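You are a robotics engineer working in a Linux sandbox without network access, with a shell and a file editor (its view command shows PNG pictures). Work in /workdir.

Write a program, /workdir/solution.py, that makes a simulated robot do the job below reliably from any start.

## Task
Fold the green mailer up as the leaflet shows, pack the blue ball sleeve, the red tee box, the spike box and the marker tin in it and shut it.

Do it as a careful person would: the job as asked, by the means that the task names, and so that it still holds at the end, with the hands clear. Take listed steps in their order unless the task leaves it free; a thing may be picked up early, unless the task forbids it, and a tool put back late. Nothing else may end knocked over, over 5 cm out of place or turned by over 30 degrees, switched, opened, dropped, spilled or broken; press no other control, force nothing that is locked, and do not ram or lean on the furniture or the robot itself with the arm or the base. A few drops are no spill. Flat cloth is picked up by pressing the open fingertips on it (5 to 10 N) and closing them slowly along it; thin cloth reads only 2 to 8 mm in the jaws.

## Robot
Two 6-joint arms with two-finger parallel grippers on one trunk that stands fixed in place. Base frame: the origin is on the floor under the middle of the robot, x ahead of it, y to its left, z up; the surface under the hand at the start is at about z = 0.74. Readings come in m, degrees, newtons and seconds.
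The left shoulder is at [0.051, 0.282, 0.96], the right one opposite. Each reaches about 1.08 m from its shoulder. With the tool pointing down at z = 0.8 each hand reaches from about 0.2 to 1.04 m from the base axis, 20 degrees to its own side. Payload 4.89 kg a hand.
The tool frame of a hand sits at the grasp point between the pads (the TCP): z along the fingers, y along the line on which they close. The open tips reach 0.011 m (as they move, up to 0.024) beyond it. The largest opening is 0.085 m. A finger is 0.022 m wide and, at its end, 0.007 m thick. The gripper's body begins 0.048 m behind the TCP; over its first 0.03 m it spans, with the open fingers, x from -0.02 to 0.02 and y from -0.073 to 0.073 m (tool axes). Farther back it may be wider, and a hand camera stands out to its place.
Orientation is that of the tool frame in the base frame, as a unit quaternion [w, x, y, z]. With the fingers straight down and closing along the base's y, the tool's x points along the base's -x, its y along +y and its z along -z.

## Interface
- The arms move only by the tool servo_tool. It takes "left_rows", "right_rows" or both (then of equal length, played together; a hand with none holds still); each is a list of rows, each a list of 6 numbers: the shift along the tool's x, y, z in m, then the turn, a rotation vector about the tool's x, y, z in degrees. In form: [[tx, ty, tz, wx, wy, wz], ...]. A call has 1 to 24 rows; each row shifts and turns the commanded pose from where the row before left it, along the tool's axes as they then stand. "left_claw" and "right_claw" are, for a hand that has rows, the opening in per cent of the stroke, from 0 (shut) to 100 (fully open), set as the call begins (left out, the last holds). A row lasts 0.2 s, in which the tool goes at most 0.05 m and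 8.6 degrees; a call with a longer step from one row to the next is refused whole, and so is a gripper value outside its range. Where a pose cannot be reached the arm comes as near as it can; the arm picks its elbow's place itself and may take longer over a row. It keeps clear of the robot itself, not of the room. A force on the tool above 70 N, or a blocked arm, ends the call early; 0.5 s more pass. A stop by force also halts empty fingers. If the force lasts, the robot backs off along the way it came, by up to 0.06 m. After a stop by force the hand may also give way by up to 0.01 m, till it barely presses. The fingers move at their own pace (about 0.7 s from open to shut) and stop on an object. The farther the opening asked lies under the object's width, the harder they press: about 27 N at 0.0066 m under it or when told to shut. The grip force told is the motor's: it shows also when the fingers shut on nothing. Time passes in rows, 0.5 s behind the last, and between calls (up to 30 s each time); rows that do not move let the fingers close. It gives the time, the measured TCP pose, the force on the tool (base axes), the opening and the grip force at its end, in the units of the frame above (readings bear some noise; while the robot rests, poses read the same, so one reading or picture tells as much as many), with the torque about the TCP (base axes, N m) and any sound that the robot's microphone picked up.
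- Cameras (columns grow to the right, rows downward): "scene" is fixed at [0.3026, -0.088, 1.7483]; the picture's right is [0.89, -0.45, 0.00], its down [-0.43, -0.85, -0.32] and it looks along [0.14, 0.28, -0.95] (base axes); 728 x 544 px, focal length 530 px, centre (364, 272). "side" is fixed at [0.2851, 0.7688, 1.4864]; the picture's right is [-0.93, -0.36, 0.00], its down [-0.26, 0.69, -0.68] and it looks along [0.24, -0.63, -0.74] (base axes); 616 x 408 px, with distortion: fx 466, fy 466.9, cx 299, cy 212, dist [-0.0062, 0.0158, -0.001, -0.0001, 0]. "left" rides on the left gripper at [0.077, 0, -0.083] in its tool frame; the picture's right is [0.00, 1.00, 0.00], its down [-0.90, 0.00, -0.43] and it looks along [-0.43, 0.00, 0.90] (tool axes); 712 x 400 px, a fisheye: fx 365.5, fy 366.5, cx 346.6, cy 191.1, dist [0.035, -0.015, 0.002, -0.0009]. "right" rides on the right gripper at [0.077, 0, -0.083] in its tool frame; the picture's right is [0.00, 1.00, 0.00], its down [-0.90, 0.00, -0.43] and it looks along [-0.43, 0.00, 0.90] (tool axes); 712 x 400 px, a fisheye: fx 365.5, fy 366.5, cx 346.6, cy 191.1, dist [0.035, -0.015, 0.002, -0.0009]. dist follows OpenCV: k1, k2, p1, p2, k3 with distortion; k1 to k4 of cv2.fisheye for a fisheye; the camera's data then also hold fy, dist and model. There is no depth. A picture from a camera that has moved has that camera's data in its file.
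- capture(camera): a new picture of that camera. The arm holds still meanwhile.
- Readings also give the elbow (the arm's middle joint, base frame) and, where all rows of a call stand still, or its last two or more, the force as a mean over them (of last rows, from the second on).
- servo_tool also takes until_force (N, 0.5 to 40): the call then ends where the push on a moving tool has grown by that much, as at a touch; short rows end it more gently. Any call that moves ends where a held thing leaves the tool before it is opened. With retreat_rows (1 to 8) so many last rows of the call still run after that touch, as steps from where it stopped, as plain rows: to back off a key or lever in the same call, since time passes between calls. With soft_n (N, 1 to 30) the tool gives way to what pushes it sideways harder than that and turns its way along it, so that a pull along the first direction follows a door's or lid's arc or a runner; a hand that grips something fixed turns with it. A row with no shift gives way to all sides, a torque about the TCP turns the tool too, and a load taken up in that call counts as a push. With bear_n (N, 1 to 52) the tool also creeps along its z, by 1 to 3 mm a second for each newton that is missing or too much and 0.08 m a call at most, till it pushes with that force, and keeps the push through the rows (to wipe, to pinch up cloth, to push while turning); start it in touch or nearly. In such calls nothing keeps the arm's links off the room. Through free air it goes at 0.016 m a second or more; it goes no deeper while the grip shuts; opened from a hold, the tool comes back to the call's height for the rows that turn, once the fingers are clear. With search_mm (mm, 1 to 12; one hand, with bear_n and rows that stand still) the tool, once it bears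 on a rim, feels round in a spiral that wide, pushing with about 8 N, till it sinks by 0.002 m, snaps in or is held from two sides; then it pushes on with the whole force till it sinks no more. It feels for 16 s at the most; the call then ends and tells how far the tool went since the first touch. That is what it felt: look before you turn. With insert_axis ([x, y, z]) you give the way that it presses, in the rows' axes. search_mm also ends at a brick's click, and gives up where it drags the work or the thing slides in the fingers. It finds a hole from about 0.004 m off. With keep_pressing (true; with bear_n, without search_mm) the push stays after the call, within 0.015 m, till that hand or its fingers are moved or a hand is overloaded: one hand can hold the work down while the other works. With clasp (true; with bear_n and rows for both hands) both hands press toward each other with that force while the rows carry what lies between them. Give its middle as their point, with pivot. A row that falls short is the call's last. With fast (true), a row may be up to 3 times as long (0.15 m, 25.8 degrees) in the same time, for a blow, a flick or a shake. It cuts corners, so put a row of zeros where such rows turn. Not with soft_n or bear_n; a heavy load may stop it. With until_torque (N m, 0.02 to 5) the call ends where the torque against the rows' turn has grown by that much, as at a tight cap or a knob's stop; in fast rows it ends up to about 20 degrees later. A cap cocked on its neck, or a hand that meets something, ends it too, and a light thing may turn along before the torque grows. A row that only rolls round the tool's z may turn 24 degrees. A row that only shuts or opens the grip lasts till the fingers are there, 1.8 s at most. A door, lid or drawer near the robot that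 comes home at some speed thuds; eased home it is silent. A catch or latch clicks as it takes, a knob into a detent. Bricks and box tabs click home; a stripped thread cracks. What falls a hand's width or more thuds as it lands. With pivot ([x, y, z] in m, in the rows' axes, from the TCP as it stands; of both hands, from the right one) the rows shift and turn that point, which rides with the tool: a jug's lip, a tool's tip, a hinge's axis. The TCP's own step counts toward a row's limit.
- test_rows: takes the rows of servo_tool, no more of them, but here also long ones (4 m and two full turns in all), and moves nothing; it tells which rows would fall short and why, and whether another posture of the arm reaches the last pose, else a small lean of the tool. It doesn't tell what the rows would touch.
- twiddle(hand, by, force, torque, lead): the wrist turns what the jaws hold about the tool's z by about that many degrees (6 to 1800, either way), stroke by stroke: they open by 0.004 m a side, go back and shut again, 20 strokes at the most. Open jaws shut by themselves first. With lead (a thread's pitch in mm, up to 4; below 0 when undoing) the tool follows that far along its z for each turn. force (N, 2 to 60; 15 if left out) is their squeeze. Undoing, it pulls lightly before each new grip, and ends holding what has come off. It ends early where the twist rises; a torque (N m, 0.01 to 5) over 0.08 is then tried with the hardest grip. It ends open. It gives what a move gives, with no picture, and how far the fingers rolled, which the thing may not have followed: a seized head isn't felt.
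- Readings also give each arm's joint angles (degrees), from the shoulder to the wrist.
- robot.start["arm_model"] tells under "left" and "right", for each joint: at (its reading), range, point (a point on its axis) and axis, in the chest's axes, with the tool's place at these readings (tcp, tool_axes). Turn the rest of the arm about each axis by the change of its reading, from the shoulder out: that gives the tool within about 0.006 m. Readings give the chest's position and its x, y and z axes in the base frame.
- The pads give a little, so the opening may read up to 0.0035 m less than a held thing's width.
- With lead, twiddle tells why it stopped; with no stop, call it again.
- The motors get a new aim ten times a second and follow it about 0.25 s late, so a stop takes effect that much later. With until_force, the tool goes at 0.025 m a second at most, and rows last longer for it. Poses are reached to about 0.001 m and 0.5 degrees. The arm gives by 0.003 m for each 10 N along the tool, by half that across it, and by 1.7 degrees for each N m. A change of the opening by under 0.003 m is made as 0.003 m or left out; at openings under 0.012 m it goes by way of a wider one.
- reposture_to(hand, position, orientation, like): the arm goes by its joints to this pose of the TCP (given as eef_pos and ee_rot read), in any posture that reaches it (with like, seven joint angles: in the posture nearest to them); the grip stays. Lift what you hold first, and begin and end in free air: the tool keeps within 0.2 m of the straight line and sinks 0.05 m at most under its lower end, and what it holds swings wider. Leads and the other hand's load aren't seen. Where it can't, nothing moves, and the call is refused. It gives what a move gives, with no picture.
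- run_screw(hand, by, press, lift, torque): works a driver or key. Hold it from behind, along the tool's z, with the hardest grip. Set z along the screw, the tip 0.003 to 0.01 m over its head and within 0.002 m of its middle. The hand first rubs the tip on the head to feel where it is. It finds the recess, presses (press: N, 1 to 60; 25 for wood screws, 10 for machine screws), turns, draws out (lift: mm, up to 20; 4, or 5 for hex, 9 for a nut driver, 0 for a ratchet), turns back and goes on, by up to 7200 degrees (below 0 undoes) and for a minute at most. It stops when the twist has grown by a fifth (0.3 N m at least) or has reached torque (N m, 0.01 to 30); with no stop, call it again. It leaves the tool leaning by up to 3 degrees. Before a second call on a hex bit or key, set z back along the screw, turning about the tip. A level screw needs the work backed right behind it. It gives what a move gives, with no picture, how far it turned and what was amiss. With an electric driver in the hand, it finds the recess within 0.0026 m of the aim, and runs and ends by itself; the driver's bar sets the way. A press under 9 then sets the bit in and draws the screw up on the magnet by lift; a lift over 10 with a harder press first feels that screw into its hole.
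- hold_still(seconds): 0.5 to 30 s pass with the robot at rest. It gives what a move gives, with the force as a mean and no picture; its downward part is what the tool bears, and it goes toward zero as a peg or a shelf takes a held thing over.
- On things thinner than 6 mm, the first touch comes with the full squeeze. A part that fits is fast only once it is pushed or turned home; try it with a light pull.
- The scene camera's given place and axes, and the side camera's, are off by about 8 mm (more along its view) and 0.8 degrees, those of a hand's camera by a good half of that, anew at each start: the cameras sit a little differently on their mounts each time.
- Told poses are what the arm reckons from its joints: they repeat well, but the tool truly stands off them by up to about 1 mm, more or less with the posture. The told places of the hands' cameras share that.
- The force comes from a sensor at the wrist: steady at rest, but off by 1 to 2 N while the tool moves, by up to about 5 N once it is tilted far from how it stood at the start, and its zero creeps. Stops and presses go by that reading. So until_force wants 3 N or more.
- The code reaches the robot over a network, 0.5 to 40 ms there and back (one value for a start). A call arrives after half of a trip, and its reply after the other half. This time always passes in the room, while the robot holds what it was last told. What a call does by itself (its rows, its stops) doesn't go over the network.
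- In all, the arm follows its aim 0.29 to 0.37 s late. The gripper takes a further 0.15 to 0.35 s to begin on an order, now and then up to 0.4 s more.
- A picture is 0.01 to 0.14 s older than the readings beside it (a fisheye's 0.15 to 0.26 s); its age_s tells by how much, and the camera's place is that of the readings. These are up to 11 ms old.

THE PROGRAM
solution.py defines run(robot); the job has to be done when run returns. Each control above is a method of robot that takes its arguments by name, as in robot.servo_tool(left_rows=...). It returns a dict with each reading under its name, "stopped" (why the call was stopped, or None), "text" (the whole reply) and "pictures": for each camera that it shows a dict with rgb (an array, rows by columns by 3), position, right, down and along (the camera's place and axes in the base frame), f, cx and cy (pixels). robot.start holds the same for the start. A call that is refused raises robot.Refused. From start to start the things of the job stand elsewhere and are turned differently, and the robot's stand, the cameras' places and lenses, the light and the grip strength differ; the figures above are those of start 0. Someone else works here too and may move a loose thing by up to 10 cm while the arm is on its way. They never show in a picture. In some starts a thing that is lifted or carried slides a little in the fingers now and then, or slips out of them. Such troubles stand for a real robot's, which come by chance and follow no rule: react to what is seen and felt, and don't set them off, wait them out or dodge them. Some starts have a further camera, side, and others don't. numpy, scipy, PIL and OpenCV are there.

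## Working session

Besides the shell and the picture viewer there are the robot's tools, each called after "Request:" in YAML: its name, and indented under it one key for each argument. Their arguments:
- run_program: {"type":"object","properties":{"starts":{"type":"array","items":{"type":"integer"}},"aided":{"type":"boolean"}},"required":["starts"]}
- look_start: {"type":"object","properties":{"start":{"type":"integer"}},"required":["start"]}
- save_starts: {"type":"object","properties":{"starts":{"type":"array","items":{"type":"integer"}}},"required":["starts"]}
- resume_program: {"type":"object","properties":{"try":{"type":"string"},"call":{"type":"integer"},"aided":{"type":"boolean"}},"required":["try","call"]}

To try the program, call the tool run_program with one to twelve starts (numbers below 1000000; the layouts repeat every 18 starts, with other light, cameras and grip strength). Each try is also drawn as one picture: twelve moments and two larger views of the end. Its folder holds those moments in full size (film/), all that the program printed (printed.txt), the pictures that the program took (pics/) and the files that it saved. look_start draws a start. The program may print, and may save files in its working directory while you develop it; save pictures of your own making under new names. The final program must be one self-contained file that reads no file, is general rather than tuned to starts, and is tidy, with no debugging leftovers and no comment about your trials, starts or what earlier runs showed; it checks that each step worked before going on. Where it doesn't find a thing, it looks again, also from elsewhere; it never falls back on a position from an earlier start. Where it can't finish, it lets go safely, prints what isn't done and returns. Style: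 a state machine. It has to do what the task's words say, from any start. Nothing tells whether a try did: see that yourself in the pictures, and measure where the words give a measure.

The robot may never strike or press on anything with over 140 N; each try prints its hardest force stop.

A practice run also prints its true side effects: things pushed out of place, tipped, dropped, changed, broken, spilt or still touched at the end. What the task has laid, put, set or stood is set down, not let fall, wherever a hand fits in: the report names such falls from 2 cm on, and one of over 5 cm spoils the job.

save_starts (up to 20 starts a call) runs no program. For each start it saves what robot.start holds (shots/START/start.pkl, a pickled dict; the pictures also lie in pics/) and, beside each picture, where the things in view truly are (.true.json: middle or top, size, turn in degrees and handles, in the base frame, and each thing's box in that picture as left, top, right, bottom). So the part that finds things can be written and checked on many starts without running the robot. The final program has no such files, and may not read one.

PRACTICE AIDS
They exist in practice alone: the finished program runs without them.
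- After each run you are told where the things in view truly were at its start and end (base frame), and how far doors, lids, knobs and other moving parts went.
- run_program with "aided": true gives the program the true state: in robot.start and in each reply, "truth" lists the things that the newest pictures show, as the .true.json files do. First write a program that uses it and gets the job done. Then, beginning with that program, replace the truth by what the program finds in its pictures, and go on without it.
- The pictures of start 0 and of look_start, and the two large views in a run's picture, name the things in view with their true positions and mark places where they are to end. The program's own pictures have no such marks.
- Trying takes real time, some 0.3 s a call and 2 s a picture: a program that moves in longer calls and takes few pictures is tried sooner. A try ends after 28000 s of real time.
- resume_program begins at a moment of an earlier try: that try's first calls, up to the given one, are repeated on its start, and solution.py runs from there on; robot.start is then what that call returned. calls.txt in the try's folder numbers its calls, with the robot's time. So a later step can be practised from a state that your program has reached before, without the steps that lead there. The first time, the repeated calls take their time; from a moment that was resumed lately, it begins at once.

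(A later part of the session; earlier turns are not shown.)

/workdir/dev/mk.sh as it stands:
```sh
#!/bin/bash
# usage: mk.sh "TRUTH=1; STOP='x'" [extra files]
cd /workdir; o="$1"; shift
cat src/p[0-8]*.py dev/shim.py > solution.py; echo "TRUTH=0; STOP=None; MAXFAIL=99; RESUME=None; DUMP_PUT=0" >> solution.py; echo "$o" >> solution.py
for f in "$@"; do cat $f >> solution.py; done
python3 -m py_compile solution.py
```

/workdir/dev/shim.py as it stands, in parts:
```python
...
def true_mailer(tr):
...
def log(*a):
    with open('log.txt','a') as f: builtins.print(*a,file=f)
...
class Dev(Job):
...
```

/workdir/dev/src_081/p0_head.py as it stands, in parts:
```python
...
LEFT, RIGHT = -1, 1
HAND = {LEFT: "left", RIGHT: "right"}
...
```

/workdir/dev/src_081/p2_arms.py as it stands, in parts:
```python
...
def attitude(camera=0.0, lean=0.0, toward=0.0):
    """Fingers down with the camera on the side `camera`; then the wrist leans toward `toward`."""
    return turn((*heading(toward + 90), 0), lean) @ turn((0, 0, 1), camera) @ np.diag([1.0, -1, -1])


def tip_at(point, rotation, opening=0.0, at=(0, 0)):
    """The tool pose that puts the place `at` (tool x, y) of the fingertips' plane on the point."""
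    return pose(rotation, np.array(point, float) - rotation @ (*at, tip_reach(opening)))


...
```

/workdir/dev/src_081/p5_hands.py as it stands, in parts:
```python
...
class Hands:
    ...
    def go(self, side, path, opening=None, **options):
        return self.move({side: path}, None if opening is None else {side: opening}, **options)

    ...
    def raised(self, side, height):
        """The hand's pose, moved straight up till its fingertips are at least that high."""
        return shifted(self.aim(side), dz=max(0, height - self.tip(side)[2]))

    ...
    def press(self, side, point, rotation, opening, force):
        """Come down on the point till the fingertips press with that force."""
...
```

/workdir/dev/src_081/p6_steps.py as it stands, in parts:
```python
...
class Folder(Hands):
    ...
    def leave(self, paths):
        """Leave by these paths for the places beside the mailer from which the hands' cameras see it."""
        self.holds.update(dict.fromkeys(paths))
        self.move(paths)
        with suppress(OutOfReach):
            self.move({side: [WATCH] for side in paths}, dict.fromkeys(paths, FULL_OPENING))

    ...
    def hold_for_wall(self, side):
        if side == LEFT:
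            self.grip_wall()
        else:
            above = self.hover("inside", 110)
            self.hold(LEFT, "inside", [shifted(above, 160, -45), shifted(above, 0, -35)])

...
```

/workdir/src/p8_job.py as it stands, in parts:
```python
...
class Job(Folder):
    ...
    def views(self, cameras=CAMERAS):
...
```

```bash
cd /workdir; sed -n 328,440p src/p6*.py; cat dev/shim.py; ls runs/081_start250/pics | tail -30
```

```text
    def hold_for_wall(self, side):
        if side == LEFT:
            self.grip_wall()
        else:
            above = self.hover("inside", 110)
            self.hold(LEFT, "inside", [shifted(above, 160, -45), shifted(above, 0, -35)])

    def lift_wall(self, side):
        hinge = (HALF_WIDTH + OUTER + RIM, 0)
        self.hold_for_wall(side)
        self.go(side, [edge_pose(hinge, 0, (INNER + 10, 110))])
        self.look()
        self.nick(side, hinge, 0, INNER)
        self.go(side, [edge_pose(hinge, 0, (INNER + 14, 110))], 0)
        self.look({f"{HAND[side]} inner": 18})

    def crease_wall(self, side):
        """Bend the three creases of a side wall one by one."""
        def pushing(outer, rim, inner, along, gap, drop, lean):
            u, z = on_inner_wall(outer, rim, inner, along, gap)
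            return edge_pose((0, -8), 0, (u, max(z - drop, 2.5)), lean)

        hand = HAND[side]
        self.hold_for_wall(side)
        self.go(side, [edge_pose((0, -8), 0, (254, 110)), edge_pose((0, -8), 0, (254, 30))], 0)
        self.go(side, [edge_pose((0, -8), 0, (250, 8))]
                + sweep(pushing, [(outer, 8, inner, INNER, -1, drop, 0) for outer, inner, drop in
                                  ((0, 12, 16), (0, 27, 20), (5, 44, 20), (15, 54, 20), (28, 54, 20))], 3))
        keys = [(28, 8, 54, 45.5, -1, 0, 0), (60, 8, 56, 45.5, 0, 0, 0), (92, 8, 56, 45.5, 0, 0, 0)]
        self.go(side, sweep(pushing, keys, 4), rest=10)
        self.go(side, sweep(pushing, [keys[-1], (60, 8, 36, 45.5, 0, 0, 0), (40, 8, 25, 45.5, 10, 0, 0)], 3))

        keys = [(46, 0, 30, 11, 0, 0, 25), (90, 4, 38, 11, 0, 0, 5), (91, 30, 45, 11, 0, 0, -8),
                (91, 60, 45, 11, 0, 0, -15), (91, 80, 45, 11, 0, 0, -18)]
        self.go(side, [pushing(46, 0, 30, 11, 22, 0, 25), pushing(*keys[0])] + sweep(pushing, keys, 3))
        for _ in range(4):
            height = self.tip(side)[2]
            if height > 70.2:
                self.go(side, [shifted(self.aim(side), dz=-min(3, 1.3 * (height - 69.6)))])
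        self.wait(2)
        self.go(side, sweep(pushing, [(91, 90, 45, 11, 0, 0, -18), (88, 55, 35, 11, 2, 0, -5),
                                      (60, 45, 30, 11, 8, 0, 0), (45, 40, 30, 11, 25, 0, 0)], 2))
        self.go(side, [shifted(self.raised(side, 130), 20)])
        self.look({f"{hand} outer": 48, f"{hand} rim": 47, f"{hand} inner": 35})

    def squeeze_wall(self, side):
        """Close the fingers on a side wall till its tabs have slid over the floor and stand in their slots.

        The hand rises meanwhile, so that its friction does not wedge the tabs on the floor.
        """
        def slanted(v, z, lean):
            return tip_at((97.3, v, z), attitude(-90, lean, -90), 10)

        for _ in range(3):
            for inner, height, opening in ((84.2, 10, 18), (88.7, 11, 14), (94, 15, 7)):
                self.go(side, [astride((inner, height), 0, opening)], opening, step=1.5, rest=1)
            if self.opening(side) < 11.5:
                break
            self.release(side, self.opening(side) + 4)
        self.require(self.opening(side) < 16, f"the {HAND[side]} wall does not close")
        self.release(side, 13)
        if not self.clicks:
            self.go(side, [slanted(25, 28, 28), slanted(25, 16, 28)], step=8)
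            self.go(side, [slanted(25, 5.5, 28)], step=4, rest=1)
            self.go(side, [self.aim(side)], 7, rest=3)
            self.aims[side] = self.tools()[side]
        self.release(side, 16)
        self.go(side, [self.raised(side, 30), slanted(0, 35, 0), slanted(0, 90, 0)])

    def latch_wall(self, side):
        """Fold a creased side wall together over the ears, and press it till its tabs click into the floor."""
        def folding(outer, rim, inner, lean, gap):
            return astride(on_inner_wall(outer, rim, inner, 40, gap), lean, opening)

        def closing(rim, inner, along, height):
            tip = on_inner_wall(90, rim, inner, along)
            out, up = (102.3, height) - tip
            return tip, max(0, np.degrees(np.arctan2(-up, out))), np.hypot(out, up)

        hand, self.clicks = HAND[side], 0
        self.hold_for_wall(side)
        _, lean, opening = closing(53, 41, 40, 29)
        self.go(side, [self.raised(side, 130), folding(50, 48, 33, 50, 50), folding(50, 48, 33, 50, 12)], opening)
        self.go(side, sweep(folding, [(50, 48, 33, 50, 12), (50, 48, 33, 50, 0), (70, 50, 35, 46, 0),
                                      (90, 53, 41, lean, 0)], 3))
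        for key in ((68, 47, 40, 29), (75, 55, 44, 26), (80, 64, 50, 21), (82, 73, 56, 16), (82, 82, 61, 11)):
            tip, lean, opening = closing(*key)
            self.go(side, [astride(tip, lean, opening)], opening)
        self.squeeze_wall(side)
        self.press(side, (97, 0, 70), attitude(-90), 0, 17)
        self.require(self.clicks, f"the tabs of the {hand} wall do not click home")
        self.mailer.folds.update({f"{hand} outer": 90, f"{hand} rim": 83, f"{hand} inner": 97,
                                  f"{hand} back ear": 90, f"{hand} front ear": 90, "front": 89, "back": 89})
        self.leave({each: [self.raised(each, 115)] for each in {side, LEFT}})
        self.look()

    def open_lid(self):
        """Bend the lid back out of the way, which also creases the tuck flap."""
        def tuck(lid, flap, depth=5):
            return tuck_grip(30, 89, lid, flap, depth)

        self.grip_wall()
        seen = tuck_grip(30, self.fold("back"), self.fold("lid"), self.fold("tuck"))
        clear = seen @ pose(position=(0, 0, -65))
        self.go(LEFT, [shifted(clear, 170), clear, seen], 60)
        self.grip(LEFT, seen, CARD)
        self.go(LEFT, sweep(tuck, [(self.fold("lid"), self.fold("tuck")), (-51, 95)], 8))
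        self.wait(6)
        self.go(LEFT, sweep(tuck, [(-51, 95), (-24, 52)], 4))
        self.release(LEFT, 40)
        self.release(RIGHT, 30)
        self.move({LEFT: [tuck(-24, 52, -50)], RIGHT: [shifted(self.aim(RIGHT), 0, -20, 0)]})


# ================= dev shim =================
import os, pickle, builtins, time, traceback, glob
TN={'back wall':'back','front wall':'front','lid':'lid','tuck flap':'tuck'}
for _h in ('left','right'): TN.update({_h+' lid wing':_h+' wing',_h+' back ear':_h+' back ear',_h+' front ear':_h+' front ear',_h+' outer wall':_h+' outer',_h+' wall top':_h+' rim',_h+' inner wall':_h+' inner'})
PN={SLEEVE.name:'blue ball sleeve',TEES.name:'red tee box',SPIKES.name:'spike box',TIN.name:'marker tin'}
def short(n): return ''.join(w[0].upper() if w in('left','right') else w[:2] for w in n.split())
def true_mailer(tr):
    t=tr['green mailer']; m=Mailer(t['centre'][0]*1000,t['centre'][1]*1000,t['yaw'],{v:tr['green mailer '+k]['now'] for k,v in TN.items() if 'green mailer '+k in tr})
    P=[];Q=[]
    for k,v in TN.items():
        if 'green mailer '+k in tr and ('wall' in k or k in('lid','tuck flap')) and 'pivot' in tr['green mailer '+k]:
            par,c,_,_=PANELS[v]; P.append((par,c)); Q.append(np.array(tr['green mailer '+k]['pivot'][:2])*1000)
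    if P:
        F=panel_frames(m.folds); A=np.array([apply(F[par],[*c,0])[:2] for par,c in P]+[[0,0]]); B=np.array(Q+[[m.x,m.y]])
        ok=np.linalg.norm(apply(m.frame,np.c_[A,0*A[:,0]])[:,:2]-B,axis=1)<2.5
        A,B=A[ok],B[ok]
        if ok.sum()>3:
            a,b=A-A.mean(0),B-B.mean(0); yaw=np.degrees(np.arctan2((a[:,0]*b[:,1]-a[:,1]*b[:,0]).sum(),(a*b).sum()))
            c=B.mean(0)-turn((0,0,1),yaw)[:2,:2]@A.mean(0); m=Mailer(c[0],c[1],m.yaw+np.clip(wrapped(yaw-m.yaw),-.5,.5),m.folds)
    return m
def log(*a):
    with open('log.txt','a') as f: builtins.print(*a,file=f)
def print(*a): log('!!',*a); builtins.print(*a)
def V(x): return '(%s)'%' '.join('%.1f'%v for v in x)
class Counting:
    def __init__(s,robot,n=0): s.r,s.n,s.start,s.Refused,s.truth=robot,n,robot.start,robot.Refused,{}; s.note(robot.start)
    def note(s,r): s.now={t['name']:t for t in r.get('truth',[])}; s.truth.update(s.now)
    def __getattr__(s,k):
        def f(**kw):
            r=getattr(s.r,k)(**kw); s.n+=1; s.note(r); return r
        return f
class Dev(Job):
    last={}; nv=0; state=''; expected=None
    def line(s,tag,sides):
        r=s.robot; o=[]
        for k,v in TN.items():
            t=r.now.get('green mailer '+k)
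            if t and abs(t['now']-s.last.get(v,0))>=2: o.append('%s=%.0f'%(short(v),t['now'])); s.last[v]=t['now']
        t=r.now.get('green mailer')
        if t:
            p=apply(inverse(s.frame),np.array(t['centre'])*1000); q='| %.0f %.0f %.0f y%.0f t%s'%(*p,wrapped(t['yaw']-np.degrees(np.arctan2(s.frame[1,0],s.frame[0,0]))),t.get('tilt'))
            o.append(q)
        x=[l[:170] for l in s.reading['text'].split('\n') if not l.startswith(('t:','left_','right_','chest','left joints','right joints','stops so'))]
        x=['(%s%.0f)'%(HAND[h][0],np.linalg.norm(s.force(h))) for h in HAND if h not in sides and np.linalg.norm(s.force(h))>2.5]+x
        log('#%d t%.0f'%(r.n,s.reading['t']),tag,*['%s%s F%s w%.1f'%(HAND[h][0].upper(),V(s.tip(h)),V(s.force(h)),s.opening(h)) for h in sides],*o,*x)
    def caller(s):
        return '.'.join([f.name for f in traceback.extract_stack() if f.name not in('caller','play','follow','move','go','<lambda>','wait','line')][-1:])
    def play(s,rows,openings,options):
        try: return super().play(rows,openings,options)
        finally: s.line(s.caller(),list(rows[0]))
    def views(s,cameras=CAMERAS):
        vs=super().views(cameras); s.nv+=1; os.makedirs('d',exist_ok=True)
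        pickle.dump(dict(state=s.state,call=s.robot.n,pics={v.camera:{**v.lens,'rgb':cv2.imencode('.png',v.lens['rgb'])[1]} for v in vs},tools=s.tools(),truth=dict(s.robot.truth),mounts=dict(s.mounts),
            mailer=(s.mailer.x,s.mailer.y,s.mailer.yaw,dict(s.mailer.folds)),expected=s.expected,holds=dict(s.holds)),open('d/%03d.pkl'%s.nv,'wb'))
        s.expected=None
        return vs
    def report(s,tag):
        if 'green mailer' not in s.robot.truth: log('  ',tag,'v%d'%s.nv,'%.0f %.0f %.1f'%(s.mailer.x,s.mailer.y,s.mailer.yaw),getattr(s,'seen',''),*['%s=%.0f'%(short(k),v) for k,v in s.mailer.folds.items()]); return
        t=true_mailer(s.robot.truth); m=s.mailer; d=apply(inverse(t.frame),[m.x,m.y,740])
        log('  ',tag,'v%d'%s.nv,'err',V([d[0],d[1],wrapped(m.yaw-t.yaw)]),getattr(s,'seen',''),*['%s=%.0f/%.0f'%(short(k),m.folds.get(k,0),v) for k,v in t.folds.items() if abs(v-m.folds.get(k,0))>5])
        if TRUTH:
            s.mailer=Mailer(t.x,t.y,t.yaw,{k:t.folds.get(k,0) for k in m.folds}); s.frame=s.mailer.frame
    def sight(s,*a):
        r=super().sight(*a); s.seen='seen %.2f'%r[1]; return r
    def look(s,expected=None):
        s.expected=expected or {}
        try: super().look(expected)
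        finally: s.report('LOOK')
    def survey(s):
        super().survey(); s.report('CHART'); log('   mounts',{k:V(v) for k,v in s.mounts.items()},[(p.name,round(p.x),round(p.y),round(p.yaw),p.base) for p in [s.board,*s.places.values()]])
        np.savez_compressed('table.npz',inside=s.table.inside.astype(np.float16),room=s.table.room.astype(np.float16))
    def push_tees(s):
        super().push_tees(); s.prize_line('NUDGED',TEES); s.prize_line('NUDGED',SPIKES)
    def carry(s,goal): log('   CARRY to %.0f %.0f %.0f far %d'%(goal.x,goal.y,goal.yaw,s.far_hand)); super().carry(goal)
    def prize_line(s,tag,p):
        t=s.robot.truth.get(PN[p.name])
        if t: log('  ',tag,p.name,V(apply(inverse(s.frame),np.array(t['centre'])*1000)),'yaw',round(wrapped(t['yaw']-s.mailer.yaw,180)),'tilt',t.get('tilt'))
    def pick(s,p):
        super().pick(p); q=s.places[p.name]; log('   PICKED',p.name,V(apply(inverse(s.frame),(q.x,q.y,740))),round(wrapped(q.yaw-s.mailer.yaw,180)),q.base); s.prize_line('TRUE',p)
    def neighbours(s,p,views):
        r=super().neighbours(p,views); log('   ROOM',p.name,round(p.x),round(p.y),'%.1f'%s.finger_room(p,r),[(t.name,round(t.x),round(t.y),t.base) for t in r]); return r
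    def drag_clear(s,p,n):
        log('   DRAG from',[(k,V(np.array(s.robot.truth[k]['centre'])*1000)) for k in [*PN.values(),'prize goods board'] if k in s.robot.truth]); super().drag_clear(p,n)
        q=s.places[p.name]; log('   DRAG aim %.0f %.0f'%(q.x,q.y),[(k,V(np.array(s.robot.truth[k]['centre'])*1000),s.robot.truth[k]['yaw']) for k in [*PN.values(),'prize goods board'] if k in s.robot.truth])
    def shows(s,p):
        r=super().shows(p); s.prize_line('PUT',p); return r
    def push_sleeve(s):
        super().push_sleeve(); s.prize_line('NUDGED',SLEEVE)
    def push_spikes(s):
        super().push_spikes(); s.prize_line('NUDGED',SLEEVE); s.prize_line('NUDGED',SPIKES)
    def save(s):
        pickle.dump(dict(n=s.robot.n,truth=s.robot.truth,aims=s.aims,holds=s.holds,frame=s.frame,mounts=s.mounts,made=s.made,roomy=s.roomy,far=s.far_hand,nv=s.nv,mailer=vars(s.mailer),
            places={k:vars(v) for k,v in s.places.items()},board=s.board and vars(s.board)),open('s%04d.pkl'%s.robot.n,'wb'))
    def load(s,d,n):
        q=pickle.load(open('%s/s%04d.pkl'%(d,n),'rb')); s.robot.n=n; s.robot.truth={**q['truth'],**s.robot.truth}
        s.aims,s.holds,s.frame,s.mounts,s.made,s.far_hand,s.nv=(q[k] for k in('aims','holds','frame','mounts','made','far','nv'))
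        s.roomy=q.get('roomy',set(STATES)); s.mailer=Mailer(**q['mailer']); s.places={k:Thing(**v) for k,v in q['places'].items()}; s.board=Thing(**q['board'])
        z=np.load(d+'/table.npz'); s.table=Table.__new__(Table); s.table.inside,s.table.room=z['inside'].astype(float),z['room'].astype(float)
        np.savez_compressed('table.npz',**z)
class Quit(BaseException): pass
def run(robot):
    job=Dev(Counting(robot)); fails=[0]
    if RESUME: job.load(glob.glob('/workdir/runs/%s'%RESUME[0])[0],RESUME[1])
    room=job.make_room
    def make_room(name):
        job.state=name; log('=====',name,'#%d'%job.robot.n,'t%.0f'%job.reading['t']); job.save()
        if name==STOP or fails[0]>=MAXFAIL: raise Quit
        room(name)
    job.make_room=make_room
    rec=job.recover
    def recover(n): fails[0]+=1; log('===== RECOVER',n); rec(n)
    job.recover=recover
    try:
        if 'HOOK' in globals(): HOOK(job)
        work(job)
    except Quit: pass
    except Exception: log(traceback.format_exc()); raise
    log('END t%.0f'%job.reading['t'])
489_scene.json
489_scene.png
490_left.json
490_left.png
491_right.json
491_right.png
522_scene.json
522_scene.png
523_left.json
523_left.png
524_right.json
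524_right.png
538_scene.json
538_scene.png
539_left.json
539_left.png
540_right.json
540_right.png
571_scene.json
571_scene.png
572_left.json
572_left.png
573_right.json
573_right.png
579_scene.json
579_scene.png
580_left.json
580_left.png
581_right.json
581_right.png
```

View /workdir/runs/081_start250/pics/572_left.png

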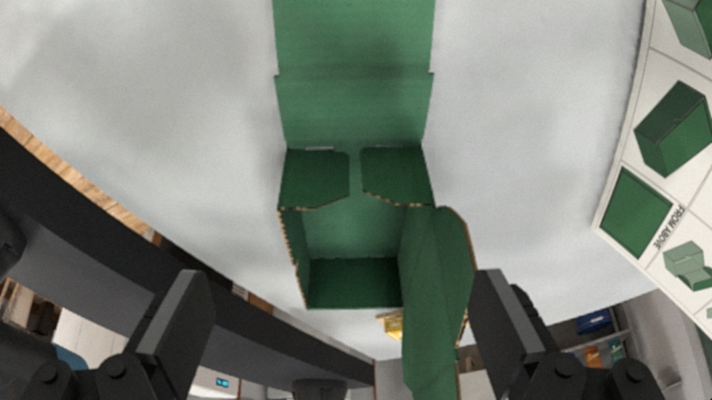

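```bash
cd /workdir; ls runs/081_start250/pics | grep png | tr '\n' ' '; cat dev/ld.py; cat src/p1*.py; ls dev
```

```text
000_left.png 000_right.png 000_scene.png 000_side.png 003_scene.png 004_left.png 005_right.png 008_scene.png 009_left.png 010_right.png 013_scene.png 014_left.png 015_right.png 019_scene.png 020_left.png 021_right.png 035_scene.png 036_left.png 037_right.png 051_scene.png 052_left.png 053_right.png 057_scene.png 058_left.png 059_right.png 073_scene.png 074_left.png 075_right.png 084_scene.png 085_left.png 086_right.png 118_scene.png 119_left.png 120_right.png 130_scene.png 131_left.png 132_right.png 154_scene.png 155_left.png 156_right.png 160_scene.png 161_left.png 162_right.png 171_scene.png 172_left.png 173_right.png 187_scene.png 188_left.png 189_right.png 198_scene.png 199_left.png 200_right.png 216_scene.png 217_left.png 218_right.png 227_scene.png 228_left.png 229_right.png 239_scene.png 240_left.png 241_right.png 248_scene.png 249_left.png 250_right.png 267_scene.png 268_left.png 269_right.png 282_scene.png 283_left.png 284_right.png 317_scene.png 318_left.png 319_right.png 334_scene.png 335_left.png 336_right.png 367_scene.png 368_left.png 369_right.png 387_scene.png 388_left.png 389_right.png 420_scene.png 421_left.png 422_right.png 437_scene.png 438_left.png 439_right.png 470_scene.png 471_left.png 472_right.png 489_scene.png 490_left.png 491_right.png 522_scene.png 523_left.png 524_right.png 538_scene.png 539_left.png 540_right.png 571_scene.png 572_left.png 573_right.png 579_scene.png 580_left.png 581_right.png import glob,pickle,json
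exec(''.join(open(f).read() for f in sorted(glob.glob('/workdir/src/p[0-8]*.py'))))
exec(open('/workdir/dev/shim.py').read().split('def log(')[0])
def load(path):
    q=pickle.load(open(path,'rb'))
    q['views']=[View(c,{**p,'rgb':cv2.imdecode(p['rgb'],1)},q['tools'],q['mounts']) for c,p in q['pics'].items()]
    q['m']=Mailer(*q['mailer']); q['t']=true_mailer(q['truth']) if 'green mailer' in q['truth'] else None
    return q
def plan(v,frame,u0,u1,v0,v1,z,cell=.25):
    g=np.stack(np.meshgrid(np.arange(u0,u1,cell),np.arange(v1,v0,-cell),z),-1)[:,:,0]
    return np.clip(plan_view(v,apply(frame,g))[0],0,255).astype(np.uint8)
def save(path,im): cv2.imwrite(path,im[...,::-1])
# ------------------------------------------------------------------ the mailer

CARD = 3.0
HALF_WIDTH, HALF_DEPTH = 100.5, 56.5
FRONT, BACK, LID, TUCK = 65.0, 66.5, 110.0, 60.0
OUTER, RIM, INNER = 67.5, 7.0, 65.5


def rectangle(u0, u1, v0, v1):
    return [(u0, v0), (u1, v0), (u1, v1), (u0, v1)]


def make_panels():
    """name: (parent, a point of its crease, the way outward from it, outline on the flat blank)."""
    ear = [(97.5, 59.5), (149, 59.5), (149, 104), (124, 118.5), (97.5, 120.5)]
    wing = [(90, 125), (104, 129), (118, 138), (132, 152), (146, 173), (146, 205), (90, 226)]
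    tuck = [(84.5, 233), (84.5, 275), (79, 287), (67, 292)]
    panels = {
        "floor": (None, None, None, rectangle(-100.5, 100.5, -56.5, 56.5)),
        "front": ("floor", (0, -56.5), (0, -1), rectangle(-97.5, 97.5, -122, -56.5)),
        "back": ("floor", (0, 56.5), (0, 1), rectangle(-97.5, 97.5, 56.5, 123)),
        "lid": ("back", (0, 123), (0, 1), rectangle(-90, 90, 123, 233)),
        "tuck": ("lid", (0, 233), (0, 1), tuck + [(-u, v) for u, v in tuck[::-1]]),
    }
    for side, hand in HAND.items():
        for name, parent, crease, outline in (
                ("back ear", "back", 97.5, ear),
                ("front ear", "front", 97.5, [(u, -v) for u, v in ear[::-1]]),
                ("wing", "lid", 90, wing),
                ("outer", "floor", 100.5, rectangle(100.5, 168, -57.5, 57.5)),
                ("rim", f"{hand} outer", 168, rectangle(168, 175, -56, 56)),
                ("inner", f"{hand} rim", 175, [(175, -54), (238.5, -50.5), (238.5, 50.5), (175, 54)])):
            panels[f"{hand} {name}"] = (parent, (side * crease, 0), (side, 0),
                                        [(side * u, v) for u, v in outline][::side])
    return panels


PANELS = make_panels()


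def panel_frames(folds):
    """Where each panel's middle plane lies in the mailer's frame.

    The fold "tilt" raises the floor about the back crease and leaves the back wall where it is.
    """
    frames = {}
    for name, (parent, crease, outward, _) in PANELS.items():
        if parent is None:
            frames[name] = pose(position=(0, 0, CARD / 2)) @ hinged(
                (-1, 0, 0), folds.get("tilt", 0), np.array([0, HALF_DEPTH, 0]))
        else:
            angle = folds.get(name, 0) + (folds.get("tilt", 0) if name == "back" else 0)
            frames[name] = frames[parent] @ hinged((outward[1], -outward[0], 0), angle, np.array([*crease, 0]))
    return frames


def outline_samples(outline, spacing=5.0):
    """Points along an outline, with the directions along it and out of it."""
    points, tangents = [], []
    for a, b in zip(outline, outline[1:] + outline[:1]):
        a, b = np.array([*a, 0.0]), np.array([*b, 0.0])
        length = np.linalg.norm(b - a)
        count = max(1, round(length / spacing))
        points += [a + (b - a) * (k + 0.5) / count for k in range(count)]
        tangents += [(b - a) / length] * count
    return np.array(points), np.array(tangents), np.cross(tangents, (0, 0, 1))


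EDGES = {name: outline_samples(panel[3]) for name, panel in PANELS.items()}


@dataclass
class Mailer:
    x: float
    y: float
    yaw: float
    folds: dict = field(default_factory=dict)

    @property
    def frame(self):
        return on_table(self.x, self.y, self.yaw)

    def frames(self):
        frame = self.frame
        return {name: frame @ panel for name, panel in panel_frames(self.folds).items()}

    def changed(self, names, steps):
        """A copy with these of x, y, yaw and the folds changed by the steps."""
        other = Mailer(self.x, self.y, self.yaw, dict(self.folds))
        for name, step in zip(names, steps):
            if name in ("x", "y", "yaw"):
                setattr(other, name, getattr(other, name) + step)
            else:
                other.folds[name] = other.folds.get(name, 0) + step
        return other


def along_chain(lengths, angles, distance=None, off=0.0):
    """(outward, up) from the first crease to a point of a chain of panels, and its slope there.

    The point lies `off` outside the middle plane and `distance` along the chain (default: its end).
    """
    point, slope = np.array([0, CARD / 2]), 0.0
    distance = sum(lengths) if distance is None else distance
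    for index, (length, angle) in enumerate(zip(lengths, angles)):
        slope += angle
        if distance <= length or index == len(lengths) - 1:
            return point + distance * heading(slope) + off * heading(slope - 90), slope
        point, distance = point + length * heading(slope), distance - length


aa.py
cam.py
e1.py
e10.py
e11.py
e12.py
e13.py
e14.py
e15.py
e16.py
e17.py
e18.py
e19.py
e2.py
e20.py
e21.py
e22.py
e22_ok.py
e23.py
e24.py
e25.py
e3.py
e4.py
e5.py
e6.py
e7.py
e8.py
e9.py
ear_s2.py
ear_search.py
feas.py
film.py
final.sh
final_070.py
final_079.py
final_081.py
geo.py
layouts.pkl
ld.py
lib.py
mk.sh
mock.py
model.py
mont.py
o.png
off.py
prim.py
shim.py
show.sh
side.py
src_061
src_065
src_069
src_070
src_075
src_079
src_081
sub.py
sum.sh
t1.py
t2.py
t3.py
t4.py
t5.py
tabs.py
v0.py
v1.py
v10.py
v11.py
v12.py
v2.py
v3.py
v4.py
v5.py
v6.py
v7.py
v8.py
v9.py
w1.py
w2.py
w2a.txt
w2b.txt
w3.py
w4.py
walls.py
wing_s.py
x1.py
x2.py
x3.py
x4.py
x_cal.py
x_latch.py
```

```bash
cd /workdir; cat dev/x_latch.py; cat dev/tabs.py | head -30; ls runs | tail -40 | tr '\n' ' '; grep -l "click" runs/*/log.txt | tail -5; grep -h -B12 -A3 "squeeze_wall.*click\|press.*click" runs/07[6-8]*/log.txt | cut -c1-200 | head -70
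```

```text
def latch_wall(self, side):
        def folding(outer, rim, inner, lean, gap):
            return astride(on_inner_wall(outer, rim, inner, 40, gap), lean, opening)

        def closing(rim, inner, along, height):
            tip = on_inner_wall(90, rim, inner, along)
            out, up = (102.3, height) - tip
            return tip, max(0, np.degrees(np.arctan2(-up, out))), np.hypot(out, up)

        def slanted(v, z, lean):
            return tip_at((97.3, v, z), attitude(-90, lean, -90), 10)

        hand, self.clicks = HAND[side], 0
        self.hold_for_wall(side)
        _, lean, opening = closing(53, 41, 40, 29)
        self.go(side, [self.raised(side, 130), folding(50, 48, 33, 50, 50), folding(50, 48, 33, 50, 12)], opening)
        self.go(side, sweep(folding, [(50, 48, 33, 50, 12), (50, 48, 33, 50, 0), (70, 50, 35, 46, 0),
                                      (90, 53, 41, lean, 0)], 3))
        for key in ((68, 47, 40, 29), (75, 55, 44, 26), (80, 64, 50, 21), (82, 73, 56, 16), (82, 82, 61, 11)):
            tip, lean, opening = closing(*key)
            self.go(side, [astride(tip, lean, opening)], opening)
        for inner, height, opening in ((84.2, 10, 18), (88.2, 11, 14), (92.2, 13, 10), (94, 15, 7)):
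            self.go(side, [astride((inner, height), 0, opening)], opening, rest=1)
        self.release(side, 13)
        self.go(side, [slanted(25, 28, 28)], step=8)
        for z in (15,12,9,7,5,3):
            self.go(side, [slanted(25, z, 28)], rest=1)
            if self.force(side)[2]>20: break
        self.go(side, [self.aim(side)], 7, rest=3)
        self.release(side, 16)
        self.go(side, [slanted(25, 30, 28), slanted(0,30,0), slanted(0,90,0)])
        raise Quit
Folder.latch_wall=latch_wall

_line=Dev.line
def line(s,tag,sides):
    t=s.robot.now; h='left' if 'left' in s.state else 'right'
    _line(s,tag+' ['+' '.join('%.1f'%t['green mailer %s %s'%(h,k)]['now'] if 'green mailer %s %s'%(h,k) in t else '-' for k in ('outer wall','wall top','inner wall'))+']',sides)
Dev.line=line
exec(open('/workdir/dev/v0.py').read())
def table_of(st):
    s=pickle.load(open('/workdir/shots/%d/start.pkl'%st,'rb')); v=View('scene',s['pictures']['scene'],tools_of(s),{})
    m=search_mailer(v,Mailer(0,0,0),range(0,360,10)); m,seen,_=fit_mailer([v],m)
    tr={t['name']:t for f in glob.glob('/workdir/shots/%d/pics/*.true.json'%st) for t in json.load(open(f))['things']}
    P=[]
    for p,n in ((SLEEVE,'blue ball sleeve'),(TEES,'red tee box'),(SPIKES,'spike box'),(TIN,'marker tin')):
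        if n in tr: P.append(replace(p,x=tr[n]['centre'][0]*1000,y=tr[n]['centre'][1]*1000,yaw=tr[n]['yaw'],base=9))
    n='prize goods board'; b=replace(BOARD,x=tr[n]['centre'][0]*1000,y=tr[n]['centre'][1]*1000,yaw=tr[n]['yaw']+(90 if tr[n]['size'][0]<.2 else 0)) if n in tr else find_thing([v],replace(BOARD,x=np.mean([p.x for p in P]),y=np.mean([p.y for p in P])),120)[0]
    return v,m,P,b,Table(v,m,P+[b])
075_start204 075_start205 075_start206 075_start209 075_start210 075_start211 075_start213 075_start214 075_start215 076_start205 076_start215 077_start211 078_start200 078_start211 079_start216 079_start217 079_start219 079_start221 079_start223 079_start225 079_start226 079_start228 079_start229 079_start230 079_start232 079_start233 080_start221 080_start226 081_start236 081_start238 081_start240 081_start241 081_start242 081_start243 081_start244 081_start245 081_start247 081_start249 081_start250 081_start251 runs/069_start146/log.txt
runs/069_start147/log.txt
runs/069_start149/log.txt
runs/069_start150/log.txt
runs/077_start211/log.txt
#227 t378 latch_wall R(87.7 0.0 12.5) F(-4.2 2.3 2.2) w27.3 Rri=96 | -1 1 1 y0 t0 (l20)
#228 t380 squeeze_wall R(92.4 -0.4 13.1) F(0.4 -0.5 6.7) w21.1 Rri=81 Rin=88 | 1 0 1 y0 t0 (l20)
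#229 t383 squeeze_wall R(95.5 -0.0 11.4) F(-0.0 0.6 0.4) w14.4 Rri=71 Rin=104 | 1 0 1 y0 t0 (l3) stopped in row 3 (right hand): the held thing left the tool; the commanded pose is now the measured one
#230 t384 squeeze_wall L(39.2 -0.7 4.7) F(1.4 1.6 22.0) w0.0 | 1 0 1 y0 t0
#231 t384 squeeze_wall R(95.5 -0.2 11.5) F(-0.9 0.2 0.0) w14.4 | 1 0 1 y0 t0 (l23)
#232 t386 squeeze_wall R(98.0 -0.2 12.7) F(1.1 -1.7 -4.8) w9.4 Rou=90 Rin=111 | 1 0 2 y0 t0 (l23)
#233 t388 release R(98.3 -0.5 11.9) F(-0.0 0.4 0.2) w12.5 | 1 0 1 y0 t0 (l22)
#234 t390 squeeze_wall R(97.6 25.0 15.8) F(1.1 0.1 -0.2) w12.5 | 1 0 1 y0 t0 (l22)
#235 t392 squeeze_wall R(96.5 24.7 12.9) F(4.0 -1.3 16.5) w12.9 Rri=69 | 1 0 1 y0 t0 (l22)
#236 t394 squeeze_wall R(98.4 24.4 12.7) F(9.7 -1.3 18.2) w9.4 Rri=72 Rin=108 | 1 0 1 y0 t0 (l22)
#237 t396 release R(98.1 24.7 12.7) F(0.5 1.0 1.3) w15.6 Rri=77 Rin=102 | 1 0 1 y0 t0 (l22)
#238 t398 squeeze_wall R(96.8 -0.1 82.1) F(0.4 0.4 -0.1) w15.6 | 1 0 1 y0 t0 (l21)
#239 t399 press R(95.7 -0.1 70.9) F(0.2 -0.7 9.6) w0.0 Rri=85 Rin=94 | 1 0 1 y0 t0 (l22) heard: click, click
#240 t401 press R(95.5 0.0 69.5) F(4.8 -3.5 29.2) w0.0 Rri=94 Rin=86 | 1 0 1 y0 t0 (l21)
#241 t402 leave R(96.2 -0.2 101.0) F(0.1 0.4 -0.2) w0.0 L(38.2 -2.0 106.3) F(0.6 0.9 -0.5) w0.0 | 1 0 1 y0 t0 stopped in row 3 (right hand): the held thing left the tool; the commanded pose is now the
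#242 t403 leave R(97.1 -0.0 109.8) F(-0.0 0.5 0.3) w0.0 L(38.1 -2.1 108.8) F(0.4 0.4 0.1) w0.0 | 1 0 1 y0 t0
--
#288 t470 latch_wall L(79.6 -0.1 41.9) F(3.7 1.0 1.5) w51.9 Lou=87 Lri=67 Lin=49 | 1 1 2 y0 t0
#289 t472 latch_wall L(80.2 0.4 33.6) F(2.8 0.6 1.1) w46.4 Lri=76 Lin=54 | 0 1 2 y0 t0
#290 t473 latch_wall L(82.4 0.1 24.7) F(1.6 0.2 1.3) w40.6 Lfrea=90 Lri=83 Lin=60 | 0 1 2 y0 t0
#291 t475 latch_wall L(85.3 -0.2 17.3) F(2.2 0.1 1.6) w32.8 Lri=88 Lin=67 | 0 1 2 y0 t0
#292 t476 latch_wall L(88.0 0.3 11.3) F(1.0 0.3 3.2) w26.9 Lou=89 Lri=94 | 0 1 2 y0 t0
#293 t478 squeeze_wall L(91.8 0.6 11.9) F(-1.9 0.7 9.4) w20.3 Lri=79 Lin=90 | 0 1 1 y0 t0
#294 t480 squeeze_wall L(95.6 -0.0 9.3) F(0.2 0.3 0.6) w13.7 Lri=76 Lin=103 | 0 1 2 y0 t0 stopped in row 3 (left hand): the held thing left the tool; the commanded pose is now the measured one
#295 t481 squeeze_wall R(97.5 -0.1 35.6) F(1.1 -0.1 2.7) w9.7 | 0 1 1 y0 t0
#296 t482 squeeze_wall L(95.4 0.2 11.8) F(0.4 -0.0 0.3) w13.7 | 0 1 2 y0 t0 (r4)
#297 t483 squeeze_wall L(97.2 -0.2 14.6) F(1.0 1.0 -2.0) w9.4 | 0 1 3 y0 t1 (r3)
#298 t485 release L(97.3 0.1 15.5) F(0.7 -0.1 0.4) w13.3 | 0 1 2 y0 t0 (r4)
#299 t487 squeeze_wall L(97.0 25.0 16.4) F(0.2 0.3 1.1) w13.3 | 0 1 2 y0 t0 (r4)
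#300 t488 squeeze_wall L(97.1 24.4 10.8) F(-0.8 0.5 17.1) w13.3 Lri=86 Lin=94 | 0 1 1 y0 t0 (r3) heard: click, click
#301 t490 squeeze_wall L(97.3 24.6 10.8) F(-2.3 -0.6 14.7) w9.7 | 0 1 1 y-1 t0 (r4)
#302 t492 release L(97.3 24.1 11.3) F(-0.3 1.2 2.9) w16.0 | 0 1 2 y0 t0 (r4)
#303 t494 squeeze_wall L(97.4 -0.1 85.0) F(0.6 0.4 0.2) w16.0 | 0 1 2 y0 t0
```

```bash
cd /workdir; cat > dev/x_wall.py <<'E'
_line=Dev.line
def line(s,tag,sides):
    t=s.robot.now; h='left' if 'left' in s.state else 'right'
    if 'wall' in s.state and ('latch' in s.state or 'crease' in s.state):
        tag=tag+' ['+' '.join('%.1f'%t['green mailer %s %s'%(h,k)]['now'] if 'green mailer %s %s'%(h,k) in t else '-' for k in ('outer wall','wall top','inner wall'))+']'
    _line(s,tag,sides)
Dev.line=line
E
dev/mk.sh "MAXFAIL=3; STOP='lift the left wall'" dev/x_wall.py
```

```text
(no output)
```

Request:
run_program:
  starts: [250]
  aided: true

```text
start 250: the program ran to its end; ended at 413 s after 244 calls; force stops 0; side effects: none; picture: runs/082_start250/film.png
truly, at the start (base frame, m): green mailer middle [0.356, 0.176, 0.741], turned -124.0 degrees; blue ball sleeve middle [0.525, -0.218, 0.772], turned -90.0 degrees; green mailer inside top [0.36, 0.174, 0.743], turned -124.0 degrees; red tee box middle [0.447, -0.218, 0.76], turned -90.0 degrees; spike box middle [0.37, -0.174, 0.762], turned -90.0 degrees; marker tin middle [0.371, -0.265, 0.759], turned -90.0 degrees; mailer leaflet middle [0.822, 0.179, 0.873], turned -97.0 degrees; green mailer left lid wing middle [0.568, 0.171, 0.741], turned to 0.0 degrees (shut 90.0, open 0.0); green mailer left back ear middle [0.498, 0.228, 0.741], turned to 0.0 degrees (shut 90.0, open 0.0); green mailer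 tuck flap middle [0.574, 0.029, 0.741], turned to -0.0 degrees (shut 90.0, open 0.0); green mailer lid middle [0.504, 0.076, 0.741], turned to -0.0 degrees (shut 90.0, open 0.0); green mailer back wall middle [0.431, 0.126, 0.741], turned to -0.0 degrees (shut 90.0, open 0.0); green mailer left wall top middle [0.452, 0.318, 0.741], turned to 0.0 degrees (shut 90.0, open 0.0); green mailer left outer wall middle [0.432, 0.288, 0.741], turned to -0.0 degrees (shut 90.0, open 0.0); green mailer left inner wall middle [0.473, 0.348, 0.741], turned to 0.0 degrees (shut 90.0, open 0.0); prize goods board middle [0.447, -0.218, 0.744], turned -90.0 degrees
truly, at the end (base frame, m): green mailer middle [0.434, 0.163, 0.741], turned -115.0 degrees; blue ball sleeve middle [0.525, -0.218, 0.772], turned -90.0 degrees; green mailer inside top [0.438, 0.161, 0.743], turned -115.0 degrees; red tee box middle [0.447, -0.218, 0.76], turned -90.0 degrees; spike box middle [0.37, -0.174, 0.762], turned -90.0 degrees; marker tin middle [0.371, -0.265, 0.759], turned -90.0 degrees; green mailer right lid wing middle [0.437, 0.035, 0.863], turned to 0.2 degrees (shut 90.0, open 0.0); green mailer left lid wing middle [0.534, 0.242, 0.863], turned to 0.1 degrees (shut 90.0, open 0.0); green mailer right wall top middle [0.392, 0.075, 0.809], turned to 90.0 degrees (shut 90.0, open 0.0); green mailer right outer wall middle [0.391, 0.072, 0.775], turned to 89.6 degrees (shut 90.0, open 0.0); green mailer right front ear middle [0.363, 0.088, 0.774], turned to 89.5 degrees (shut 90.0, open 0.0); green mailer right inner wall middle [0.394, 0.078, 0.776], turned to 89.4 degrees (shut 90.0, open 0.0); green mailer left inner wall middle [0.522, 0.351, 0.742], turned to 0.5 degrees (shut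 90.0, open 0.0); green mailer left wall top middle [0.507, 0.318, 0.742], turned to -0.5 degrees (shut 90.0, open 0.0); green mailer right back ear middle [0.421, 0.061, 0.774], turned to 89.5 degrees (shut 90.0, open 0.0); green mailer left front ear middle [0.445, 0.263, 0.774], turned to 95.8 degrees (shut 90.0, open 0.0)
truly, parts that move: green mailer left lid wing turns from 90 (shut) to 0 (open) degrees: 0 at the start, 0 to 0.1 on the way, 0.1 at the end; green mailer left back ear turns from 90 (shut) to 0 (open) degrees: 0 at the start, -15.5 to 154.1 on the way, 90.9 at the end; green mailer tuck flap turns from 90 (shut) to 0 (open) degrees: -0 at the start, -39.3 to 2.9 on the way, 2.5 at the end; green mailer lid turns from 90 (shut) to 0 (open) degrees: -0 at the start, -27 to 10.9 on the way, 1.6 at the end; green mailer back wall turns from 90 (shut) to 0 (open) degrees: -0 at the start, -0 to 149.7 on the way, 89 at the end; green mailer left wall top turns from 90 (shut) to 0 (open) degrees: 0 at the start, -0.6 to 1.1 on the way, -0.5 at the end; green mailer left outer wall turns from 90 (shut) to 0 (open) degrees: -0 at the start, -0.6 to 1.8 on the way, 0.4 at the end; green mailer left inner wall turns from 90 (shut) to 0 (open) degrees: 0 at the start, 0 to 0.9 on the way, 0.5 at the end
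```

```bash
cd /workdir; sed -n '/===== latch the right/,$p' runs/082_start250/log.txt | cut -c1-210; grep -n "LOOK\|CHART" runs/082_start250/log.txt | tail -8
```

```text
===== latch the right wall #218 t368
#219 t374 latch_wall [48.2 42.2 35.4] R(147.9 0.1 74.2) F(2.3 -3.8 -0.8) w64.4 | -1 -1 1 y1 t0 (l20)
#220 t376 latch_wall [82.9 53.8 43.3] R(79.6 -0.0 50.6) F(4.2 -2.4 1.0) w65.2 Rou=83 Rri=54 Rin=43 | -1 -1 1 y1 t0 (l20)
#221 t378 latch_wall [85.5 64.0 50.9] R(79.8 0.1 42.5) F(2.2 -3.0 0.1) w53.3 Rou=86 Rri=64 Rin=51 | -1 -1 1 y1 t0 (l20)
#222 t380 latch_wall [85.4 72.7 56.9] R(81.0 0.3 34.1) F(1.1 -2.0 1.4) w47.2 Rfrea=90 Rri=73 Rin=57 | -1 -1 1 y1 t0 (l20)
#223 t382 latch_wall [87.5 79.3 63.9] R(82.7 0.6 25.2) F(-0.2 -0.4 0.9) w40.3 Rou=88 Rri=79 Rin=64 | -1 -1 1 y1 t0 (l20)
#224 t384 latch_wall [88.5 85.1 68.9] R(85.9 -0.0 18.0) F(-0.8 0.5 0.2) w34.9 Rri=85 Rin=69 | -1 -1 1 y1 t0 (l20)
#225 t386 latch_wall [89.1 91.7 72.0] R(89.4 -0.3 11.0) F(-2.4 0.3 1.3) w27.4 Rri=92 Rin=72 | -1 -1 1 y1 t0 (l20)
#226 t388 squeeze_wall [89.1 81.7 86.4] R(91.1 0.2 11.2) F(-6.3 0.1 3.2) w21.6 Rri=82 Rin=86 | -1 -1 1 y1 t0 (l20)
#227 t389 squeeze_wall [89.5 72.1 101.6] R(94.6 -0.1 11.6) F(-0.5 1.0 0.1) w15.5 Rou=90 Rri=72 Rin=102 | 0 -0 1 y1 t0 stopped in row 3 (right hand): the held thing left the tool; the commanded pose is now the m
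#228 t390 squeeze_wall [89.5 72.0 101.6] L(37.7 -2.0 4.0) F(3.9 -1.0 21.5) w0.0 | 0 -0 1 y1 t0
#229 t391 squeeze_wall [89.5 72.0 101.7] R(94.7 -0.1 11.5) F(-2.5 -0.4 1.8) w15.8 | 0 -0 1 y1 t0 (l22)
#230 t393 squeeze_wall [90.0 69.5 110.5] R(97.9 0.2 12.5) F(1.1 -0.9 -7.0) w9.4 Rri=70 Rin=110 | 0 -0 2 y1 t0 (l22)
#231 t395 release [89.9 69.2 109.7] R(98.2 0.0 12.5) F(-0.3 0.2 -0.4) w13.0 | 0 -0 1 y1 t0 (l22)
#232 t397 squeeze_wall [89.9 69.2 109.7] R(97.6 24.8 15.3) F(-1.3 -0.4 1.1) w13.0 | 0 -0 1 y1 t0 (l22)
#233 t399 squeeze_wall [90.4 68.7 110.2] R(96.2 24.7 11.3) F(1.9 0.2 16.6) w13.0 | 0 -0 1 y1 t0 (l22)
#234 t400 squeeze_wall [89.9 69.3 109.6] R(97.4 24.8 11.6) F(4.5 1.3 18.0) w10.4 | 0 -0 1 y1 t0 (l22)
#235 t403 release [89.7 74.9 104.3] R(96.4 24.8 11.7) F(-2.3 0.3 2.1) w15.5 Rri=75 Rin=104 | 0 -0 1 y1 t0 (l22)
#236 t405 squeeze_wall [89.8 75.0 104.2] R(97.7 -0.7 83.0) F(-0.0 0.5 -0.5) w15.5 | 0 -0 1 y1 t0 (l22)
#237 t406 press [90.3 81.2 98.1] R(96.4 0.0 69.5) F(0.2 0.2 7.6) w0.0 Rri=81 Rin=98 | 0 -0 1 y1 t0 (l22) heard: click, click
#238 t408 press [90.4 91.0 89.3] R(95.9 -0.2 68.3) F(3.6 -2.4 26.5) w0.0 Rri=91 Rin=89 | 0 -0 1 y1 t0 (l22)
#239 t409 leave [89.6 90.0 89.4] R(97.1 -0.6 104.4) F(0.3 0.6 -1.0) w0.0 L(35.9 -4.0 106.3) F(0.7 -1.3 -0.7) w0.0 | 0 -0 1 y1 t0
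#240 t412 leave [89.6 90.0 89.4] R(205.0 -16.0 172.7) F(0.9 -1.4 -0.6) w85.3 L(205.7 -14.6 179.7) F(0.2 -0.5 0.6) w85.3 | 0 -0 1 y1 t0
   LOOK v20 err (2.4 -0.3 0.1) seen 0.92 Lbaea=98/91 Rri=83/90 Rin=97/89
===== lift the left wall #244 t413
END t413
105:   LOOK v13 err (2.2 -0.6 0.2) seen 0.95
118:   LOOK v14 err (2.7 -0.2 0.2) seen 0.93 Rbaea=100/91
125:   LOOK v15 err (2.3 0.1 0.1) seen 0.92 Rbaea=100/91 Rfrea=98/93
134:   LOOK v16 err (2.3 -0.6 0.1) seen 0.95 Lbaea=96/91 Rbaea=100/91
141:   LOOK v17 err (2.6 0.7 -0.3) seen 0.90 Lbaea=96/91 Rbaea=100/91
155:   LOOK v18 err (2.5 0.6 -0.3) seen 0.91 Lbaea=96/91 Rbaea=100/91
165:   LOOK v19 err (1.5 0.9 -0.4) seen 0.92 Lbaea=96/91 Rbaea=100/91 Rri=54/42 Rin=27/35
189:   LOOK v20 err (2.4 -0.3 0.1) seen 0.92 Lbaea=98/91 Rri=83/90 Rin=97/89
```

```bash
cd /workdir; grep -n capture runs/081_start250/calls.txt | awk 'NR%3==1' | cut -d: -f2 | tr '\n' ';'; cat > dev/x_probe.py <<'E'
def HOOK(job):
    t=true_mailer(job.robot.truth); job.mailer=t; job.frame=t.frame; job.state='latch the right wall'
    log(job.reading['text'][-300:]); log({k:round(v,1) for k,v in t.folds.items()})
    job.line('start',[RIGHT])
    job.hold_for_wall(RIGHT)
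    job.go(RIGHT,[job.raised(RIGHT,130),tip_at((97,0,130),attitude(-90))],0)
    for u,f in ((97,17),(94,17),(94,28)):
        job.press(RIGHT,(u,0,70),attitude(-90),0,f)
        job.go(RIGHT,[job.raised(RIGHT,95)])
    job.leave({each:[job.raised(each,115)] for each in HAND})
    job.views()
    raise Quit
E
dev/mk.sh "" dev/x_wall.py dev/x_probe.py
```

```text
3 4.1 s capture;8 8.2 s capture;13 12.2 s capture;18 21.9 s capture;32 34.5 s capture;46 46.6 s capture;51 53.2 s capture;65 64.9 s capture;74 76.6 s capture;102 121.0 s capture;112 146.2 s capture;133 189.1 s capture;139 195.4 s capture;149 209.4 s capture;163 240.0 s capture;173 262.0 s capture;189 292.6 s capture;199 315.0 s capture;210 332.5 s capture;219 343.8 s capture;237 364.7 s capture;251 387.7 s capture;284 440.8 s capture;300 476.1 s capture;332 527.0 s capture;351 564.2 s capture;383 613.9 s capture;399 649.4 s capture;431 698.8 s capture;449 735.8 s capture;481 784.6 s capture;497 820.2 s capture;529 869.6 s capture;537 875.4 s capture;
```

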